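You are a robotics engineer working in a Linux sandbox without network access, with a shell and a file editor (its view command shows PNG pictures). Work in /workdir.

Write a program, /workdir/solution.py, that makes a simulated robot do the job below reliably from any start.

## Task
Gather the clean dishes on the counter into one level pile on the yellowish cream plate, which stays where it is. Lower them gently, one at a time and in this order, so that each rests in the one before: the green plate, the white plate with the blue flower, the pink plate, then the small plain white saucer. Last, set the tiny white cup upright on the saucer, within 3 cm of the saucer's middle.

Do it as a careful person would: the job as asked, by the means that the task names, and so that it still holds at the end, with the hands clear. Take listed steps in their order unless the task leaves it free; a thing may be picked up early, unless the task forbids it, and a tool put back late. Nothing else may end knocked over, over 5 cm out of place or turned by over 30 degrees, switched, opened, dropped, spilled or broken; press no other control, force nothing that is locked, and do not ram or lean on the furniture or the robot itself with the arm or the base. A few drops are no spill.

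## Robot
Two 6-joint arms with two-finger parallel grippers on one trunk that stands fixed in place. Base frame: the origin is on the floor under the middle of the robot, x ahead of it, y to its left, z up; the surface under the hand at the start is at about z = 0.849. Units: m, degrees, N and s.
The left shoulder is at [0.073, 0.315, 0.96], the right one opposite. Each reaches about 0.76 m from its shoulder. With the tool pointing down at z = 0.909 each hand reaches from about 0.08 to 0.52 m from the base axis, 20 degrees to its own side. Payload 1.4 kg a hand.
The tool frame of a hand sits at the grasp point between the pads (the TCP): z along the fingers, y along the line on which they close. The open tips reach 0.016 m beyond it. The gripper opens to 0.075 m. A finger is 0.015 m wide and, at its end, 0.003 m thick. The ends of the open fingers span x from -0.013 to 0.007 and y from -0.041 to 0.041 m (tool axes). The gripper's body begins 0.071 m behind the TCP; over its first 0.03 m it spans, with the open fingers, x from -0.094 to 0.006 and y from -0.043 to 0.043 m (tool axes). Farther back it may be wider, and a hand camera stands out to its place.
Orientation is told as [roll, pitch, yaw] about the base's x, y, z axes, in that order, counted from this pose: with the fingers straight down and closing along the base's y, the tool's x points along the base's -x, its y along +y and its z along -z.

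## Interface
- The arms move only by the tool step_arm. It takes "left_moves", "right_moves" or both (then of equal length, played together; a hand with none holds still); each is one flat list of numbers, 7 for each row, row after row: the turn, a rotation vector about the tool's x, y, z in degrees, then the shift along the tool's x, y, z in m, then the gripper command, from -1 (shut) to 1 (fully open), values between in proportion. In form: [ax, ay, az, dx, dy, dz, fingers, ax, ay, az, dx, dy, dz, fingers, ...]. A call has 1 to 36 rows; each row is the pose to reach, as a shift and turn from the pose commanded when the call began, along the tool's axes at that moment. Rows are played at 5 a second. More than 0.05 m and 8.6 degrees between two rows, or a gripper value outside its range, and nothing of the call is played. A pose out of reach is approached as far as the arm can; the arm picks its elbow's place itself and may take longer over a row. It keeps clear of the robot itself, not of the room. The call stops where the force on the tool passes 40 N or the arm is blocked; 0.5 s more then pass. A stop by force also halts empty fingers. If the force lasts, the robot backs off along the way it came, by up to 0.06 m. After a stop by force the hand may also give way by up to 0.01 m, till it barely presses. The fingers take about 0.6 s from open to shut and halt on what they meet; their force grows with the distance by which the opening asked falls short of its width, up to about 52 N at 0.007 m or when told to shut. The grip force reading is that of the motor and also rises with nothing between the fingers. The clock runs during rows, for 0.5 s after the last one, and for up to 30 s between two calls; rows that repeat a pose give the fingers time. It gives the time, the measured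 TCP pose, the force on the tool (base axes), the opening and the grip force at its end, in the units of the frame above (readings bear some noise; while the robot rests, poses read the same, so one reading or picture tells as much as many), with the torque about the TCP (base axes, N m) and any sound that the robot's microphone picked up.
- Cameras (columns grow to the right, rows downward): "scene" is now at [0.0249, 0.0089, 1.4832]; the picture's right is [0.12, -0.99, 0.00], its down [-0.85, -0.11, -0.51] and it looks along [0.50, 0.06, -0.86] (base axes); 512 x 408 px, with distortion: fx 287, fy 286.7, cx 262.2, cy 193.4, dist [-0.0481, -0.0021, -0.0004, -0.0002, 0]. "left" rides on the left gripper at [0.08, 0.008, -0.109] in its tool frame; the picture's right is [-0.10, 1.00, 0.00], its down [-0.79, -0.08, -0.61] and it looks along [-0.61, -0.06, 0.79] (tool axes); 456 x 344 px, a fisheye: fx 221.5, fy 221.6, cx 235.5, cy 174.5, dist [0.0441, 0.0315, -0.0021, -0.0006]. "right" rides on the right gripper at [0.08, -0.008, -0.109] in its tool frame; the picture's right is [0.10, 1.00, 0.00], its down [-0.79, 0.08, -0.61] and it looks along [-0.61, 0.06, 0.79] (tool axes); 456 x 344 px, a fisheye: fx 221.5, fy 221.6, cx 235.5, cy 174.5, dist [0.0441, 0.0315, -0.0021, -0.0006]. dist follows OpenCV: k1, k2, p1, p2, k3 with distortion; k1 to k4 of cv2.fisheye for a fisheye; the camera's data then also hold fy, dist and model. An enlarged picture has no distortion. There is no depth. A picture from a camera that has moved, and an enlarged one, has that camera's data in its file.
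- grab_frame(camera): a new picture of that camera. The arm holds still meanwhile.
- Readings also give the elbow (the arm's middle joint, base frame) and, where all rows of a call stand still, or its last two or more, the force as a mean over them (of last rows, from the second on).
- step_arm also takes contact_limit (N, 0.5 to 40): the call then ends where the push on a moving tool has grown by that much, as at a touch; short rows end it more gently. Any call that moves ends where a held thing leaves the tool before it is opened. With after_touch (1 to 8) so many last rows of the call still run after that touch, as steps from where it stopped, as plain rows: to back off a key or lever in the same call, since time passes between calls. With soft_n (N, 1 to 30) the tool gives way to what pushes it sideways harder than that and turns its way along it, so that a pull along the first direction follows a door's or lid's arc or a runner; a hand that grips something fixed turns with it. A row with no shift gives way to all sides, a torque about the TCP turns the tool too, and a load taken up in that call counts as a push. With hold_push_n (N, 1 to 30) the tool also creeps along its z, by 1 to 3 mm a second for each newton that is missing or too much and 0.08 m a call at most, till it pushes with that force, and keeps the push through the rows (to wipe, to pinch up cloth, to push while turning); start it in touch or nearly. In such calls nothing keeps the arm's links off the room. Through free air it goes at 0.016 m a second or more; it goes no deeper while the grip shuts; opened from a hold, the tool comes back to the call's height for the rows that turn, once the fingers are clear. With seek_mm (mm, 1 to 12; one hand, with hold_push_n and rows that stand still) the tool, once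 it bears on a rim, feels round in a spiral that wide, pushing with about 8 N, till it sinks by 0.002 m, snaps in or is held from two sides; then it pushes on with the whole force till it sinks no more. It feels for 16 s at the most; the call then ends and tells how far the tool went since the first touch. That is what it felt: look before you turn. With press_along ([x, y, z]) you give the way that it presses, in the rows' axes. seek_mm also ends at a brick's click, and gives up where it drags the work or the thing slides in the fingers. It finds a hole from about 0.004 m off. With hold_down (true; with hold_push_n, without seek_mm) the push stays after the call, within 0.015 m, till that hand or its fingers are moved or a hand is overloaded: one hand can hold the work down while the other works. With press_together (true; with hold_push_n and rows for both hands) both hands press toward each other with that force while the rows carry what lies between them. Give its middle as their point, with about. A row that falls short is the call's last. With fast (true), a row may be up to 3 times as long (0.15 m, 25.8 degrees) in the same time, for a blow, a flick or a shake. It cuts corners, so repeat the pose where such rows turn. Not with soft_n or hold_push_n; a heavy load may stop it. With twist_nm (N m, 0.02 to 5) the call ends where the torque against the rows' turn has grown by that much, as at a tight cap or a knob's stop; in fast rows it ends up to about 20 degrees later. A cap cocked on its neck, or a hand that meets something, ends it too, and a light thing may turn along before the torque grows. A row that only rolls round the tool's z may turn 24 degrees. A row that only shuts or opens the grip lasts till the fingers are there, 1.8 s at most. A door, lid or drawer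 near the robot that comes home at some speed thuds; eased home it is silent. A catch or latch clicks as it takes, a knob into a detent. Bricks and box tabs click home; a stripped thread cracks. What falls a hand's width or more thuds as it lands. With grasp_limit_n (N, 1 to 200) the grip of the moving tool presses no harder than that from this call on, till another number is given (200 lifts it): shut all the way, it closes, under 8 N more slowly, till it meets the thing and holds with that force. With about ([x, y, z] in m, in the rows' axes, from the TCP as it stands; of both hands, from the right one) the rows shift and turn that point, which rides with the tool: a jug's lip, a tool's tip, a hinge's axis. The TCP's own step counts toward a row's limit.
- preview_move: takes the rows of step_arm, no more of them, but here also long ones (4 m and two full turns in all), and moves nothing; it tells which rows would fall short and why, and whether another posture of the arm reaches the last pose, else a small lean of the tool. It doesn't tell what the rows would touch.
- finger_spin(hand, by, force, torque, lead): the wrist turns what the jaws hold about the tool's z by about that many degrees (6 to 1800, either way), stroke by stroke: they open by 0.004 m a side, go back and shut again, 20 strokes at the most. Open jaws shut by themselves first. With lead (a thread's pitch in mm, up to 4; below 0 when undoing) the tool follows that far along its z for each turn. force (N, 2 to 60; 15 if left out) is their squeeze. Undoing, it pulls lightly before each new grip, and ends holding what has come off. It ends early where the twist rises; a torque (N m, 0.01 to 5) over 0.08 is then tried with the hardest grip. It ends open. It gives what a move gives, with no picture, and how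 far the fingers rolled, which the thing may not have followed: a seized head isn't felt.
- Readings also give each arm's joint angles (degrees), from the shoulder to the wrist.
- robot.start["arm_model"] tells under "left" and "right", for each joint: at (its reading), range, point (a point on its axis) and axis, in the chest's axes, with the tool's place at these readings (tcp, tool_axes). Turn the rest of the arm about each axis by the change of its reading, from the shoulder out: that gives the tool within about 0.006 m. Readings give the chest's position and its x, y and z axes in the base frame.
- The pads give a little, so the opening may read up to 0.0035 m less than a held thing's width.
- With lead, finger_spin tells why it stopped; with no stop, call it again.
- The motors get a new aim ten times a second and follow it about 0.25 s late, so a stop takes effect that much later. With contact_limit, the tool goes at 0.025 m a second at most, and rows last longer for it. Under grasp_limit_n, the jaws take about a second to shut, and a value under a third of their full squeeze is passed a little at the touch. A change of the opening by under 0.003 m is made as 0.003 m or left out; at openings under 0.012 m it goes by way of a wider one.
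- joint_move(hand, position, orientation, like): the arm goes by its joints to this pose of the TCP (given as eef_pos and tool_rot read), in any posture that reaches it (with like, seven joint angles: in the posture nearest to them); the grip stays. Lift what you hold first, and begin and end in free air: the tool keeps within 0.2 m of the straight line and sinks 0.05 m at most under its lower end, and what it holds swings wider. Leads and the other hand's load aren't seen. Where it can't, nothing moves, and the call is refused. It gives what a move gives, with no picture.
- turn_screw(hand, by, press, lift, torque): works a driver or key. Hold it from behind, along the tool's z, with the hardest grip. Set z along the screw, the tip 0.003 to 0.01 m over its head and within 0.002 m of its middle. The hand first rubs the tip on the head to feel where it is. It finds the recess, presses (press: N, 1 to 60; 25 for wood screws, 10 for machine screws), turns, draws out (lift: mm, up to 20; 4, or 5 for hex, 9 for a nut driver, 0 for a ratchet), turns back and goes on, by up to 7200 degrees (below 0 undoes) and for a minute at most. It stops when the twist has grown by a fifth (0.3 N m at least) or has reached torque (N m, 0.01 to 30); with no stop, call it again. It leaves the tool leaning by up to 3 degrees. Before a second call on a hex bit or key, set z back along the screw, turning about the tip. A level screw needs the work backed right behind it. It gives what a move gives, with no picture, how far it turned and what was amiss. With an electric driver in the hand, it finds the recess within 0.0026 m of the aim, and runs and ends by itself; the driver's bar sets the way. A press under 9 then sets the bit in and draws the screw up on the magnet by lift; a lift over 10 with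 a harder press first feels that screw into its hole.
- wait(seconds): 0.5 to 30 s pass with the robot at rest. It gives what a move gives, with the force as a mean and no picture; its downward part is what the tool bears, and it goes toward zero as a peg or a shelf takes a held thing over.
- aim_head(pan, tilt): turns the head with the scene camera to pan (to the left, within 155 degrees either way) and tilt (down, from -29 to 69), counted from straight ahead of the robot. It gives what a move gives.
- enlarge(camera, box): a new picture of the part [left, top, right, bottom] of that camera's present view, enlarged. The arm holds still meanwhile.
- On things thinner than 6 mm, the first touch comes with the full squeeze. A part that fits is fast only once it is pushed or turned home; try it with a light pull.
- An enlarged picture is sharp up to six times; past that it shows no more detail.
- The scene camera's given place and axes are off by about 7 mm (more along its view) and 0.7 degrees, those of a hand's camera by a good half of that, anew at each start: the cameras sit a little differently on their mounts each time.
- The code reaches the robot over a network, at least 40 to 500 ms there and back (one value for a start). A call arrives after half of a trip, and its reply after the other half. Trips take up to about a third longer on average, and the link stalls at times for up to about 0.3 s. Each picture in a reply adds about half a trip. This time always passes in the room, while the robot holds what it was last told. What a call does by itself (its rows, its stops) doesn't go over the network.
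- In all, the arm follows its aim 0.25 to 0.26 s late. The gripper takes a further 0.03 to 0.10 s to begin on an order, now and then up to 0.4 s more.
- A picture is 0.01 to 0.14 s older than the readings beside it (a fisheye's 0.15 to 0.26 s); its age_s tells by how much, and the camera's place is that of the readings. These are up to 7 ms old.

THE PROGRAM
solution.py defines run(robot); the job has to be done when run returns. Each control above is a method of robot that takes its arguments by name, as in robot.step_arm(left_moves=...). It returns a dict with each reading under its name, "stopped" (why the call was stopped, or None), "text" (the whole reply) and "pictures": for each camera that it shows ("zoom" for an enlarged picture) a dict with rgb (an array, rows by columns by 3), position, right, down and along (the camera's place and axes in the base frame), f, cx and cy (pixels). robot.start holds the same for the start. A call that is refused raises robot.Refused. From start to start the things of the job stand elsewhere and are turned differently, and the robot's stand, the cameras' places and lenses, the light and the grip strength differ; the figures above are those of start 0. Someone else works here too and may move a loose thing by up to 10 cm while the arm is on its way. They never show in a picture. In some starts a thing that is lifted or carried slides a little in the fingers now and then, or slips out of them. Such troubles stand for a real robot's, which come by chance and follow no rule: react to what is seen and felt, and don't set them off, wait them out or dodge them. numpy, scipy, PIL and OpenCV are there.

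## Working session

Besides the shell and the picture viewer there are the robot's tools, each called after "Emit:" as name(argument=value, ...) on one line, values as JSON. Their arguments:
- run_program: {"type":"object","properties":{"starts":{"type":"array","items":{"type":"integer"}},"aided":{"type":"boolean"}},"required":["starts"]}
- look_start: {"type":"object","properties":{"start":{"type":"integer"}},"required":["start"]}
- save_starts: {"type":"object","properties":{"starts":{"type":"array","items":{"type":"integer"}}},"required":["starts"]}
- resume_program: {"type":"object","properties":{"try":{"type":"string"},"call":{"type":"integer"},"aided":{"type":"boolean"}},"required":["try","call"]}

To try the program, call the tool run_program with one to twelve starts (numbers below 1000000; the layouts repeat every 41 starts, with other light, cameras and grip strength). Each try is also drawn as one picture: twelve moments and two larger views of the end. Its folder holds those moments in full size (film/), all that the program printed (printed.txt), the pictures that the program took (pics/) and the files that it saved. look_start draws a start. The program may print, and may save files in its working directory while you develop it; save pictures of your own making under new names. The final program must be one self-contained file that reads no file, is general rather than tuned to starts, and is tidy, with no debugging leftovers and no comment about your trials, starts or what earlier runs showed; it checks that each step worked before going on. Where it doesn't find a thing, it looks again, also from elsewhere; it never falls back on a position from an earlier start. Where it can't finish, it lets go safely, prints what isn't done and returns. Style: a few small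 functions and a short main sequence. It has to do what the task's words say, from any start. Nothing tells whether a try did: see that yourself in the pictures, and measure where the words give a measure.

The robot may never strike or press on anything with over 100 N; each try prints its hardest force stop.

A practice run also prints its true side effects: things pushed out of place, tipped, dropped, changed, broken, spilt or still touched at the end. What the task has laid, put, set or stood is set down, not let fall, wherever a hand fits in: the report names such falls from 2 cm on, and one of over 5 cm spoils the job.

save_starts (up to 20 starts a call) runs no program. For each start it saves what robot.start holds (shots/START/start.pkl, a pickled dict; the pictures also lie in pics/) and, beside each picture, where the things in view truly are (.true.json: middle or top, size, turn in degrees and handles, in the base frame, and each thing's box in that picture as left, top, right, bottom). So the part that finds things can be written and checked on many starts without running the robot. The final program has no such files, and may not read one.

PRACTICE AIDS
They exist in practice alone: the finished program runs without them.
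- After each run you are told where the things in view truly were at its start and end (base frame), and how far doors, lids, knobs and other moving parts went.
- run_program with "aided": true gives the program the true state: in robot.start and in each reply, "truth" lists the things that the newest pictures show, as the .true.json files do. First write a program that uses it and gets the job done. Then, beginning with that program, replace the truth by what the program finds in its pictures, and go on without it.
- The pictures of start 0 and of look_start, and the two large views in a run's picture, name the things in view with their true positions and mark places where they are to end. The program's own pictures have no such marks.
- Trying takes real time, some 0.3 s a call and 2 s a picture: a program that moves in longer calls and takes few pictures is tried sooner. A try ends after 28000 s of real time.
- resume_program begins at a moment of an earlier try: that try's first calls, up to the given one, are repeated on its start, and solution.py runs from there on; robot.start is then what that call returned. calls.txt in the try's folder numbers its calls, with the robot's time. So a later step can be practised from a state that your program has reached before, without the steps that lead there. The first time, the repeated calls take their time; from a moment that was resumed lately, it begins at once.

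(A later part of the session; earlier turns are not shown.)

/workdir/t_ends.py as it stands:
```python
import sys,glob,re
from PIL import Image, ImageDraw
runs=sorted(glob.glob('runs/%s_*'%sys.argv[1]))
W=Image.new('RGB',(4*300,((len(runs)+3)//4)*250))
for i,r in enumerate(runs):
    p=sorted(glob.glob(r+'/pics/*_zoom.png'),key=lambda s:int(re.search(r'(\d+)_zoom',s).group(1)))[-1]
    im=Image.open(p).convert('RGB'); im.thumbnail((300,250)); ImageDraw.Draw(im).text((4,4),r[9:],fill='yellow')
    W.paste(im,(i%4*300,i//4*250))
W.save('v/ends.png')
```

Emit:
run_program(starts=[349,350,351,353,354,357,360,361,362,363,364,366])

```text
start 349: the program ran to its end; ended at 301 s after 260 calls; force stops 0; side effects: none; picture: runs/034_start349/film.png
truly, at the start (base frame, m): melamine plate middle [0.469, 0.447, 0.861], turned 173.0 degrees; melamine plate middle [0.472, 0.194, 0.861], turned -110.0 degrees; melamine plate middle [0.529, -0.053, 0.861], turned -90.0 degrees; melamine plate middle [0.464, -0.28, 0.861], turned 1.0 degrees; lime saucer middle [0.745, 0.298, 0.861], turned -130.0 degrees; custard cup middle [0.673, 0.099, 0.861], turned -27.0 degrees; hot water pot switch middle [0.655, -0.492, 0.879], turned to -10.0 degrees (shut -10.0, open 10.0)
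truly, at the end (base frame, m): melamine plate middle [0.471, 0.194, 0.866], turned 148.0 degrees; melamine plate middle [0.472, 0.194, 0.861], turned -110.0 degrees; melamine plate middle [0.469, 0.196, 0.871], turned -73.0 degrees; melamine plate middle [0.468, 0.195, 0.876], turned 6.0 degrees; lime saucer middle [0.471, 0.194, 0.881], turned -127.0 degrees; custard cup middle [0.471, 0.199, 0.884], turned -32.0 degrees; water jug middle [0.511, -0.714, 0.934], turned 140.0 degrees; hot water pot switch middle [0.655, -0.492, 0.879], turned to -10.0 degrees (shut -10.0, open 10.0); mango piece middle [0.494, -0.884, 0.865], turned -90.0 degrees
truly, parts that move: hot water pot switch turns from -10 (shut) to 10 (open) degrees: -10 at the start, -10 to -10 on the way, -10 at the end; narrow cupboard door turns from 0 (shut) to 105 (open) degrees: 0 at the start, 0 to 0 on the way, 0 at the end; pot cupboard left door turns from 0 (shut) to 105 (open) degrees: 0 at the start, 0 to 0 on the way, 0 at the end
Done: the dishes are piled and the cup stands on the saucer.

start 350: the program ran to its end; ended at 328 s after 280 calls; force stops 0; side effects: none; picture: runs/034_start350/film.png
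truly, at the start (base frame, m): melamine plate middle [0.42, 0.22, 0.861], turned -2.0 degrees; melamine plate middle [0.431, -0.027, 0.861], turned 0.0 degrees; melamine plate middle [0.459, -0.273, 0.861], turned -13.0 degrees; melamine plate middle [0.403, -0.512, 0.861], turned -83.0 degrees; lime saucer middle [0.699, 0.134, 0.861], turned -57.0 degrees; custard cup middle [0.732, -0.172, 0.861], turned 117.0 degrees
truly, at the end (base frame, m): melamine plate middle [0.431, -0.029, 0.866], turned 3.0 degrees; melamine plate middle [0.432, -0.028, 0.861], turned 1.0 degrees; melamine plate middle [0.434, -0.028, 0.871], turned -17.0 degrees; melamine plate middle [0.434, -0.027, 0.876], turned -48.0 degrees; lime saucer middle [0.437, -0.028, 0.881], turned -79.0 degrees; custard cup middle [0.44, -0.027, 0.885], turned 132.0 degrees; drainer cover middle [0.589, 0.728, 1.071], turned to -0.0 degrees (shut 0.0, open 112.0); hot water pot switch middle [0.605, -0.742, 0.879], turned to -10.0 degrees (shut -10.0, open 10.0); blue dish cloth middle [0.639, 0.718, 1.112], its own corners [[0.509, 0.578, 1.038], [0.795, 0.578, 1.127], [0.795, 0.855, 1.125], [0.51, 0.854, 1.042]], 86% lying open
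truly, parts that move: drainer cover turns from 0 (shut) to 112 (open) degrees: -0 at the start, -0 to -0 on the way, -0 at the end; hot water pot switch turns from -10 (shut) to 10 (open) degrees: -10 at the start, -10 to -10 on the way, -10 at the end
The saucer: a dish is not where it was
Done: the dishes are piled and the cup stands on the saucer.

start 351: the program ran to its end; ended at 347 s after 263 calls; force stops 0; side effects: none; picture: runs/034_start351/film.png
truly, at the start (base frame, m): melamine plate middle [0.445, 0.4, 0.861], turned 29.0 degrees; melamine plate middle [0.395, 0.136, 0.861], turned -174.0 degrees; melamine plate middle [0.432, -0.158, 0.861], turned 73.0 degrees; melamine plate middle [0.509, -0.394, 0.861], turned 1.0 degrees; lime saucer middle [0.692, 0.305, 0.861], turned -3.0 degrees; custard cup middle [0.612, 0.047, 0.861], turned -109.0 degrees; hot water pot switch middle [0.605, -0.592, 0.879], turned to -10.0 degrees (shut -10.0, open 10.0); hot water pot middle [0.68, -0.61, 0.974], turned -90.0 degrees
truly, at the end (base frame, m): melamine plate middle [0.391, 0.135, 0.866], turned -6.0 degrees; melamine plate middle [0.39, 0.136, 0.871], turned 74.0 degrees; melamine plate middle [0.389, 0.138, 0.876], turned 40.0 degrees; lime saucer middle [0.392, 0.138, 0.881], turned -62.0 degrees; custard cup middle [0.391, 0.136, 0.885], turned -100.0 degrees; water jug middle [0.461, -0.814, 0.934], turned 140.0 degrees; hot water pot switch middle [0.605, -0.592, 0.879], turned to -10.0 degrees (shut -10.0, open 10.0); hot water pot middle [0.68, -0.61, 0.974], turned -90.0 degrees
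truly, parts that move: hot water pot switch turns from -10 (shut) to 10 (open) degrees: -10 at the start, -10 to -10 on the way, -10 at the end; drainer cover turns from 0 (shut) to 112 (open) degrees: -0 at the start, -0 to -0 on the way, -0 at the end; hot water pot lid turns from 0 (shut) to 80 (open) degrees: -0 at the start, -0 to -0 on the way, -0 at the end; hot water pump plate slides from 0 (shut) to 22 (open) mm: -0 at the start, -0 to -0 on the way, -0 at the end
Done: the dishes are piled and the cup stands on the saucer.

start 353: the program ran to its end; ended at 355 s after 261 calls; force stops 0; side effects: none; picture: runs/034_start353/film.png
truly, at the start (base frame, m): melamine plate middle [0.421, 0.421, 0.861], turned -51.0 degrees; melamine plate middle [0.419, 0.161, 0.861], turned 178.0 degrees; melamine plate middle [0.381, -0.074, 0.861], turned -3.0 degrees; melamine plate middle [0.495, -0.33, 0.861], turned -82.0 degrees; lime saucer middle [0.682, 0.38, 0.861], turned -20.0 degrees; custard cup middle [0.608, 0.178, 0.861], turned -170.0 degrees; hot water pot switch middle [0.605, -0.542, 0.879], turned to -10.0 degrees (shut -10.0, open 10.0)
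truly, at the end (base frame, m): melamine plate middle [0.419, 0.164, 0.866], turned -84.0 degrees; melamine plate middle [0.419, 0.161, 0.861], turned 177.0 degrees; melamine plate middle [0.421, 0.164, 0.871], turned -16.0 degrees; melamine plate middle [0.423, 0.162, 0.876], turned -50.0 degrees; lime saucer middle [0.422, 0.163, 0.881], turned -85.0 degrees; custard cup middle [0.419, 0.159, 0.884], turned -153.0 degrees; water jug middle [0.461, -0.764, 0.934], turned 140.0 degrees; hot water pot switch middle [0.605, -0.542, 0.879], turned to -10.0 degrees (shut -10.0, open 10.0)
truly, parts that move: hot water pot switch turns from -10 (shut) to 10 (open) degrees: -10 at the start, -10 to -10 on the way, -10 at the end; narrow cupboard door turns from 0 (shut) to 105 (open) degrees: 0 at the start, 0 to 0 on the way, 0 at the end; hot water pot lid turns from 0 (shut) to 80 (open) degrees: -0 at the start, -0 to -0 on the way, -0 at the end; hot water pump plate slides from 0 (shut) to 22 (open) mm: -0 at the start, -0 to -0 on the way, -0 at the end
Done: the dishes are piled and the cup stands on the saucer.

start 354: the program ran to its end; ended at 271 s after 264 calls; force stops 0; side effects: none; picture: runs/034_start354/film.png
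truly, at the start (base frame, m): melamine plate middle [0.458, 0.392, 0.861], turned -24.0 degrees; melamine plate middle [0.548, 0.12, 0.861], turned -178.0 degrees; melamine plate middle [0.554, -0.129, 0.861], turned -74.0 degrees; melamine plate middle [0.456, -0.394, 0.861], turned -103.0 degrees; lime saucer middle [0.712, 0.352, 0.861], turned 19.0 degrees; custard cup middle [0.748, 0.114, 0.861], turned 83.0 degrees; hot water pot switch middle [0.655, -0.542, 0.879], turned to -10.0 degrees (shut -10.0, open 10.0)
truly, at the end (base frame, m): melamine plate middle [0.548, 0.121, 0.866], turned -33.0 degrees; melamine plate middle [0.548, 0.12, 0.861], turned -178.0 degrees; melamine plate middle [0.551, 0.118, 0.871], turned -50.0 degrees; melamine plate middle [0.551, 0.12, 0.877], turned -83.0 degrees; lime saucer middle [0.551, 0.121, 0.881], turned -15.0 degrees; custard cup middle [0.553, 0.12, 0.885], turned 109.0 degrees; water jug middle [0.511, -0.764, 0.934], turned 140.0 degrees; hot water pot switch middle [0.655, -0.542, 0.879], turned to -10.0 degrees (shut -10.0, open 10.0)
truly, parts that move: hot water pot switch turns from -10 (shut) to 10 (open) degrees: -10 at the start, -10 to -10 on the way, -10 at the end; narrow cupboard door turns from 0 (shut) to 105 (open) degrees: 0 at the start, 0 to 0 on the way, 0 at the end; hot water pot lid turns from 0 (shut) to 80 (open) degrees: -0 at the start, -0 to -0 on the way, -0 at the end; hot water pump plate slides from 0 (shut) to 22 (open) mm: -0 at the start, -0 to -0 on the way, -0 at the end
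Done: the dishes are piled and the cup stands on the saucer.

start 357: the program ran to its end; ended at 257 s after 263 calls; force stops 0; side effects: none; picture: runs/034_start357/film.png
truly, at the start (base frame, m): melamine plate middle [0.459, 0.301, 0.861], turned -111.0 degrees; melamine plate middle [0.46, -0.05, 0.861], turned 0.0 degrees; melamine plate middle [0.478, -0.293, 0.861], turned 155.0 degrees; melamine plate middle [0.405, -0.567, 0.861], turned -70.0 degrees; lime saucer middle [0.725, 0.098, 0.861], turned -129.0 degrees; custard cup middle [0.76, -0.2, 0.861], turned 26.0 degrees; drainer cover middle [0.589, 0.728, 1.071], turned to -0.0 degrees (shut 0.0, open 112.0); covered dish drainer middle [0.688, 0.728, 0.99], turned 0.0 degrees; blue dish cloth middle [0.639, 0.718, 1.112], its own corners [[0.509, 0.578, 1.038], [0.795, 0.578, 1.127], [0.795, 0.855, 1.125], [0.51, 0.854, 1.042]], 86% lying open
truly, at the end (base frame, m): melamine plate middle [0.46, -0.05, 0.866], turned -130.0 degrees; melamine plate middle [0.46, -0.05, 0.861], turned 0.0 degrees; melamine plate middle [0.459, -0.048, 0.871], turned 156.0 degrees; melamine plate middle [0.459, -0.047, 0.876], turned -29.0 degrees; lime saucer middle [0.459, -0.049, 0.881], turned -151.0 degrees; custard cup middle [0.462, -0.051, 0.885], turned 43.0 degrees; drainer cover middle [0.589, 0.728, 1.071], turned to -0.0 degrees (shut 0.0, open 112.0); hot water pot switch middle [0.605, -0.742, 0.879], turned to -10.0 degrees (shut -10.0, open 10.0); blue dish cloth middle [0.639, 0.718, 1.112], its own corners [[0.509, 0.578, 1.038], [0.795, 0.578, 1.127], [0.795, 0.855, 1.125], [0.51, 0.854, 1.042]], 86% lying open
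truly, parts that move: drainer cover turns from 0 (shut) to 112 (open) degrees: -0 at the start, -0 to -0 on the way, -0 at the end; hot water pot switch turns from -10 (shut) to 10 (open) degrees: -10 at the start, -10 to -10 on the way, -10 at the end; pot cupboard left door turns from 0 (shut) to 105 (open) degrees: 0 at the start, 0 to 0 on the way, 0 at the end
Done: the dishes are piled and the cup stands on the saucer.

start 360: the program ran to its end; ended at 303 s after 257 calls; force stops 0; side effects: none; picture: runs/034_start360/film.png
truly, at the start (base frame, m): melamine plate middle [0.404, 0.462, 0.861], turned -33.0 degrees; melamine plate middle [0.538, 0.161, 0.861], turned 5.0 degrees; melamine plate middle [0.431, -0.078, 0.861], turned 91.0 degrees; melamine plate middle [0.574, -0.32, 0.861], turned -167.0 degrees; lime saucer middle [0.686, 0.38, 0.861], turned 178.0 degrees; custard cup middle [0.638, 0.004, 0.861], turned 30.0 degrees; hot water pot switch middle [0.605, -0.542, 0.879], turned to -10.0 degrees (shut -10.0, open 10.0); hot water pot middle [0.68, -0.56, 0.974], turned -90.0 degrees
truly, at the end (base frame, m): melamine plate middle [0.539, 0.16, 0.866], turned -35.0 degrees; melamine plate middle [0.538, 0.161, 0.861], turned 6.0 degrees; melamine plate middle [0.539, 0.159, 0.871], turned 118.0 degrees; melamine plate middle [0.538, 0.161, 0.876], turned -132.0 degrees; lime saucer middle [0.542, 0.159, 0.881], turned 159.0 degrees; custard cup middle [0.546, 0.165, 0.884], turned 28.0 degrees; water jug middle [0.461, -0.764, 0.934], turned 140.0 degrees; hot water pot switch middle [0.605, -0.542, 0.879], turned to -10.0 degrees (shut -10.0, open 10.0); hot water pot middle [0.68, -0.56, 0.974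], turned -90.0 degrees
truly, parts that move: hot water pot switch turns from -10 (shut) to 10 (open) degrees: -10 at the start, -10 to -10 on the way, -10 at the end; hot water pot lid turns from 0 (shut) to 80 (open) degrees: -0 at the start, -0 to -0 on the way, -0 at the end; hot water pump plate slides from 0 (shut) to 22 (open) mm: -0 at the start, -0 to -0 on the way, -0 at the end
Done: the dishes are piled and the cup stands on the saucer.

start 361: the program ran to its end; ended at 280 s after 282 calls; force stops 0; side effects: none; picture: runs/034_start361/film.png
truly, at the start (base frame, m): melamine plate middle [0.556, 0.351, 0.861], turned -88.0 degrees; melamine plate middle [0.443, 0.074, 0.861], turned 174.0 degrees; melamine plate middle [0.492, -0.166, 0.861], turned 94.0 degrees; melamine plate middle [0.424, -0.499, 0.861], turned -7.0 degrees; lime saucer middle [0.682, 0.126, 0.861], turned -141.0 degrees; custard cup middle [0.767, -0.051, 0.861], turned 104.0 degrees; hot water pot switch middle [0.605, -0.642, 0.879], turned to -10.0 degrees (shut -10.0, open 10.0); drainer cover middle [0.589, 0.828, 1.071], turned to -0.0 degrees (shut 0.0, open 112.0)
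truly, at the end (base frame, m): melamine plate middle [0.444, 0.074, 0.866], turned -138.0 degrees; melamine plate middle [0.443, 0.074, 0.861], turned 175.0 degrees; melamine plate middle [0.443, 0.073, 0.871], turned 103.0 degrees; melamine plate middle [0.443, 0.072, 0.877], turned 40.0 degrees; lime saucer middle [0.444, 0.071, 0.881], turned -132.0 degrees; custard cup middle [0.442, 0.077, 0.885], turned 114.0 degrees; hot water pot switch middle [0.605, -0.642, 0.879], turned to -10.0 degrees (shut -10.0, open 10.0); water jug middle [0.461, -0.864, 0.934], turned 140.0 degrees; drainer cover middle [0.589, 0.828, 1.071], turned to -0.0 degrees (shut 0.0, open 112.0)
truly, parts that move: hot water pot switch turns from -10 (shut) to 10 (open) degrees: -10 at the start, -10 to -10 on the way, -10 at the end; drainer cover turns from 0 (shut) to 112 (open) degrees: -0 at the start, -0 to -0 on the way, -0 at the end; hot water pot lid turns from 0 (shut) to 80 (open) degrees: -0 at the start, -0 to -0 on the way, -0 at the end; hot water pump plate slides from 0 (shut) to 22 (open) mm: -0 at the start, -0 to -0 on the way, -0 at the end
The saucer: a dish is not where it was
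Done: the dishes are piled and the cup stands on the saucer.

start 362: the program ran to its end; ended at 351 s after 271 calls; force stops 0; side effects: none; picture: runs/034_start362/film.png
truly, at the start (base frame, m): melamine plate middle [0.489, 0.581, 0.861], turned -97.0 degrees; melamine plate middle [0.459, 0.316, 0.861], turned -93.0 degrees; melamine plate middle [0.538, 0.091, 0.861], turned -3.0 degrees; melamine plate middle [0.404, -0.149, 0.861], turned -90.0 degrees; lime saucer middle [0.756, 0.432, 0.861], turned -144.0 degrees; custard cup middle [0.745, 0.163, 0.861], turned 152.0 degrees; hot water pot switch middle [0.605, -0.342, 0.879], turned to -10.0 degrees (shut -10.0, open 10.0); water jug middle [0.461, -0.564, 0.934], turned 140.0 degrees; hot water pot middle [0.68, -0.36, 0.974], turned -90.0 degrees; hot water pot lid middle [0.709, -0.36, 1.115], turned to -0.0 degrees (shut 0.0, open 80.0); hot water pump plate middle [0.71, -0.36, 1.148], slid to -0.0 (shut 0.0, open 0.022)
truly, at the end (base frame, m): melamine plate middle [0.458, 0.319, 0.866], turned -97.0 degrees; melamine plate middle [0.458, 0.317, 0.861], turned -93.0 degrees; melamine plate middle [0.456, 0.319, 0.871], turned -23.0 degrees; melamine plate middle [0.458, 0.319, 0.876], turned -91.0 degrees; lime saucer middle [0.458, 0.319, 0.881], turned 171.0 degrees; custard cup middle [0.458, 0.323, 0.884], turned 155.0 degrees; water jug middle [0.461, -0.564, 0.934], turned 140.0 degrees; mango piece middle [0.444, -0.734, 0.865], turned -90.0 degrees; mango piece middle [0.476, -0.734, 0.865], turned -76.0 degrees; mango piece middle [0.444, -0.766, 0.865], turned -83.0 degrees; mango dish middle [0.46, -0.75, 0.862], turned -90.0 degrees; mango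 piece middle [0.476, -0.766, 0.865], turned -69.0 degrees; blender dial middle [0.582, -0.72, 0.909], turned to 0.0 degrees (shut 0.0, open 120.0); hot water pot switch middle [0.605, -0.342, 0.879], turned to -10.0 degrees (shut -10.0, open 10.0)
truly, parts that move: hot water pot switch turns from -10 (shut) to 10 (open) degrees: -10 at the start, -10 to -10 on the way, -10 at the end; hot water pot lid turns from 0 (shut) to 80 (open) degrees: -0 at the start, -0 to -0 on the way, -0 at the end; hot water pump plate slides from 0 (shut) to 22 (open) mm: -0 at the start, -0 to -0 on the way, -0 at the end; blender dial turns from 0 (shut) to 120 (open) degrees: 0 at the start, 0 to 0 on the way, 0 at the end; pot cupboard left door turns from 0 (shut) to 105 (open) degrees: 0 at the start, 0 to 0 on the way, 0 at the end
Done: the dishes are piled and the cup stands on the saucer.

start 363: the program ran to its end; ended at 242 s after 262 calls; force stops 0; side effects: none; picture: runs/034_start363/film.png
truly, at the start (base frame, m): melamine plate middle [0.486, 0.473, 0.861], turned -95.0 degrees; melamine plate middle [0.51, 0.2, 0.861], turned 0.0 degrees; melamine plate middle [0.575, -0.033, 0.861], turned 90.0 degrees; melamine plate middle [0.451, -0.261, 0.861], turned 171.0 degrees; lime saucer middle [0.717, 0.34, 0.861], turned 19.0 degrees; custard cup middle [0.659, 0.196, 0.861], turned -175.0 degrees; hot water pot switch middle [0.655, -0.492, 0.879], turned to -10.0 degrees (shut -10.0, open 10.0)
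truly, at the end (base frame, m): melamine plate middle [0.509, 0.198, 0.866], turned -111.0 degrees; melamine plate middle [0.51, 0.2, 0.861], turned 0.0 degrees; melamine plate middle [0.507, 0.197, 0.871], turned 115.0 degrees; melamine plate middle [0.506, 0.195, 0.876], turned -178.0 degrees; lime saucer middle [0.509, 0.195, 0.881], turned 15.0 degrees; custard cup middle [0.51, 0.192, 0.885], turned -137.0 degrees; water jug middle [0.511, -0.714, 0.934], turned 140.0 degrees; hot water pot switch middle [0.655, -0.492, 0.879], turned to -10.0 degrees (shut -10.0, open 10.0); mango piece middle [0.494, -0.884, 0.865], turned -90.0 degrees
truly, parts that move: hot water pot switch turns from -10 (shut) to 10 (open) degrees: -10 at the start, -10 to -10 on the way, -10 at the end; pot cupboard left door turns from 0 (shut) to 105 (open) degrees: 0 at the start, 0 to 0 on the way, 0 at the end
Done: the dishes are piled and the cup stands on the saucer.

start 364: the program ran to its end; ended at 246 s after 262 calls; force stops 0; side effects: none; picture: runs/034_start364/film.png
truly, at the start (base frame, m): melamine plate middle [0.455, 0.397, 0.861], turned 112.0 degrees; melamine plate middle [0.414, 0.101, 0.861], turned -163.0 degrees; melamine plate middle [0.508, -0.187, 0.861], turned -163.0 degrees; melamine plate middle [0.417, -0.464, 0.861], turned 104.0 degrees; lime saucer middle [0.679, 0.167, 0.861], turned -179.0 degrees; custard cup middle [0.641, 0.007, 0.861], turned -123.0 degrees; hot water pot switch middle [0.605, -0.642, 0.879], turned to -10.0 degrees (shut -10.0, open 10.0); drainer cover middle [0.589, 0.828, 1.071], turned to -0.0 degrees (shut 0.0, open 112.0)
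truly, at the end (base frame, m): melamine plate middle [0.414, 0.104, 0.866], turned 80.0 degrees; melamine plate middle [0.414, 0.101, 0.861], turned -164.0 degrees; melamine plate middle [0.414, 0.104, 0.871], turned -107.0 degrees; melamine plate middle [0.413, 0.104, 0.876], turned 145.0 degrees; lime saucer middle [0.414, 0.103, 0.881], turned 160.0 degrees; custard cup middle [0.415, 0.102, 0.884], turned -121.0 degrees; hot water pot switch middle [0.605, -0.642, 0.879], turned to -10.0 degrees (shut -10.0, open 10.0); water jug middle [0.461, -0.864, 0.934], turned 140.0 degrees; drainer cover middle [0.589, 0.828, 1.071], turned to -0.0 degrees (shut 0.0, open 112.0)
truly, parts that move: hot water pot switch turns from -10 (shut) to 10 (open) degrees: -10 at the start, -10 to -10 on the way, -10 at the end; drainer cover turns from 0 (shut) to 112 (open) degrees: -0 at the start, -0 to -0 on the way, -0 at the end; hot water pot lid turns from 0 (shut) to 80 (open) degrees: -0 at the start, -0 to -0 on the way, -0 at the end; hot water pump plate slides from 0 (shut) to 22 (open) mm: -0 at the start, -0 to -0 on the way, -0 at the end
Done: the dishes are piled and the cup stands on the saucer.

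start 366: the program ran to its end; ended at 300 s after 282 calls; force stops 0; side effects: none; picture: runs/034_start366/film.png
truly, at the start (base frame, m): melamine plate middle [0.435, 0.378, 0.861], turned -94.0 degrees; melamine plate middle [0.418, 0.13, 0.861], turned -166.0 degrees; melamine plate middle [0.502, -0.111, 0.861], turned 178.0 degrees; melamine plate middle [0.489, -0.325, 0.861], turned 176.0 degrees; lime saucer middle [0.667, 0.175, 0.861], turned 110.0 degrees; custard cup middle [0.712, 0.014, 0.861], turned -103.0 degrees; hot water pot switch middle [0.605, -0.542, 0.879], turned to -10.0 degrees (shut -10.0, open 10.0)
truly, at the end (base frame, m): melamine plate middle [0.417, 0.132, 0.866], turned -130.0 degrees; melamine plate middle [0.418, 0.13, 0.861], turned -166.0 degrees; melamine plate middle [0.419, 0.132, 0.871], turned -136.0 degrees; melamine plate middle [0.415, 0.127, 0.876], turned -147.0 degrees; lime saucer middle [0.413, 0.126, 0.881], turned 82.0 degrees; custard cup middle [0.415, 0.123, 0.885], turned -103.0 degrees; water jug middle [0.461, -0.764, 0.934], turned 140.0 degrees; hot water pot switch middle [0.605, -0.542, 0.879], turned to -10.0 degrees (shut -10.0, open 10.0)
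truly, parts that move: hot water pot switch turns from -10 (shut) to 10 (open) degrees: -10 at the start, -10 to -10 on the way, -10 at the end; hot water pot lid turns from 0 (shut) to 80 (open) degrees: -0 at the start, -0 to -0 on the way, -0 at the end; hot water pump plate slides from 0 (shut) to 22 (open) mm: -0 at the start, -0 to -0 on the way, -0 at the end
Done: the dishes are piled and the cup stands on the saucer.
```

```bash
cd /workdir; python3 t_ends.py 034; for r in runs/032_* runs/034_*; do cmp -s $r/solution.py solution.py && echo -n "same " || echo -n "DIFF($r) "; done; echo; grep -H -v "^Done" runs/03[24]_*/printed.txt; echo "done lines: $(cat runs/03[24]_*/printed.txt | grep -c '^Done')"
```

```text
same same same same same same same same same same same same same same same same same same same same same same same same 
runs/032_start332/printed.txt:The cup: a dish is not where it was
runs/032_start333/printed.txt:The saucer: a dish is not where it was
runs/032_start338/printed.txt:The saucer: a dish is not where it was
runs/032_start341/printed.txt:The cup: a dish is not where it was
runs/032_start341/printed.txt:The cup: no hand reaches it
runs/032_start343/printed.txt:The saucer: a dish is not where it was
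runs/034_start350/printed.txt:The saucer: a dish is not where it was
runs/034_start361/printed.txt:The saucer: a dish is not where it was
done lines: 24
```

View /workdir/v/ends.png

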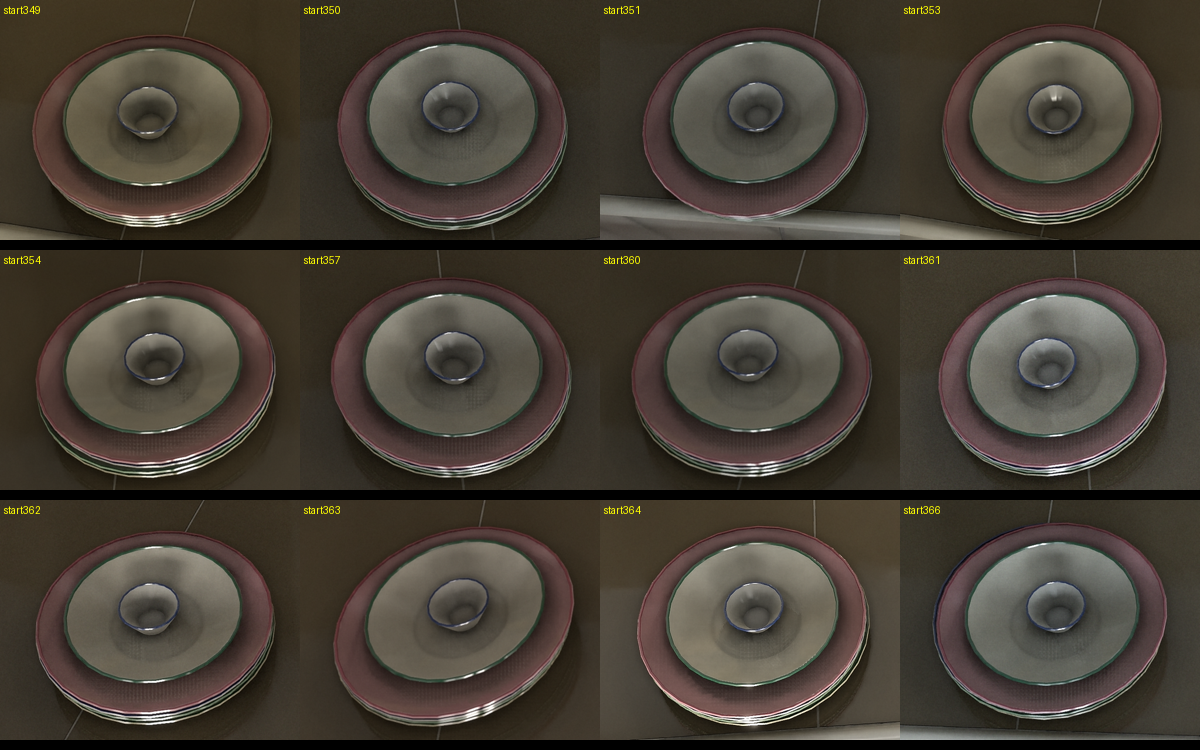

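View /workdir/runs/034_start351/film.png

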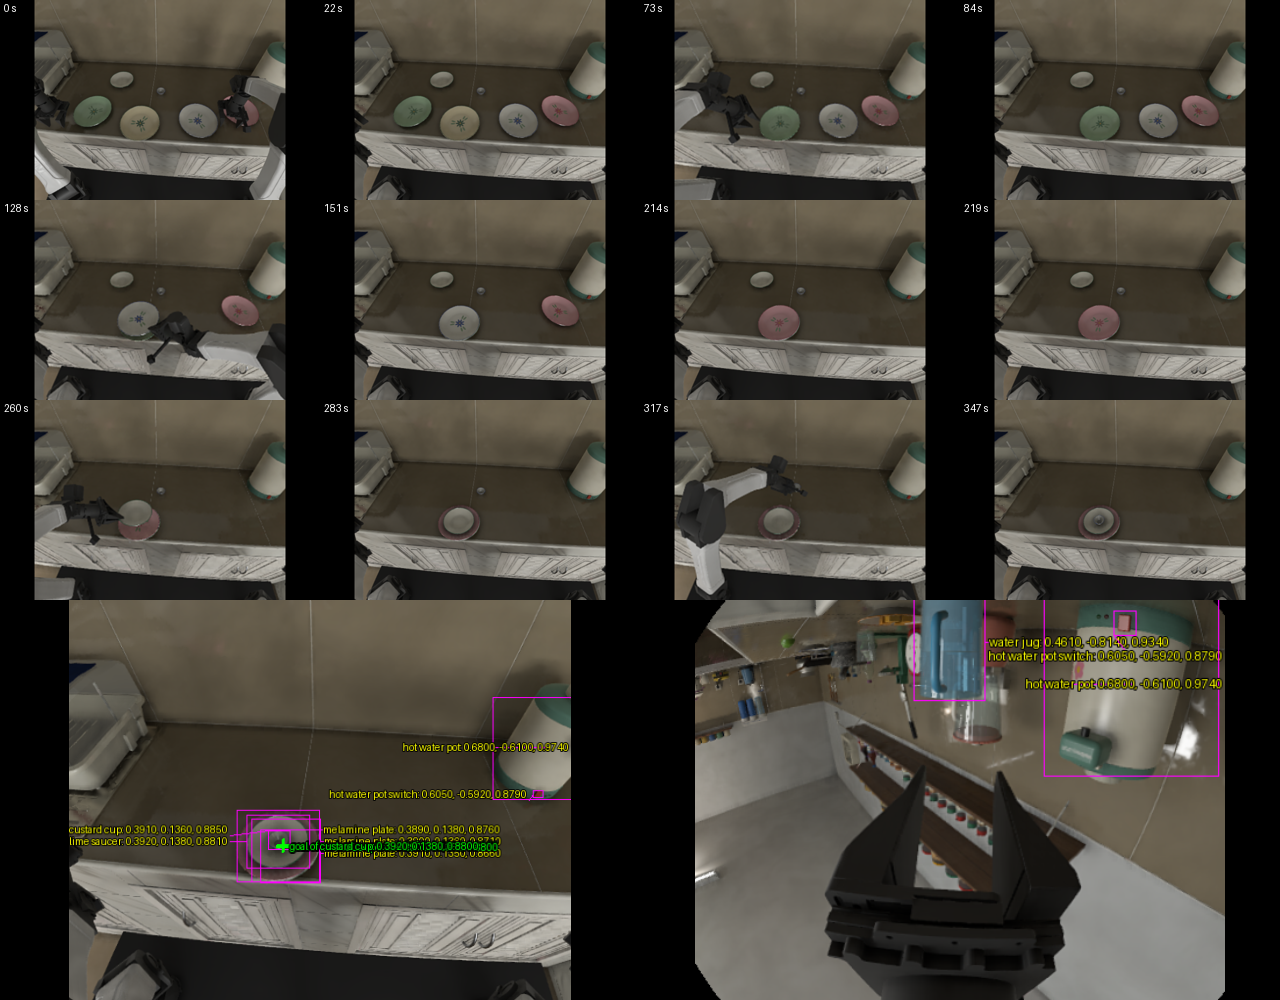

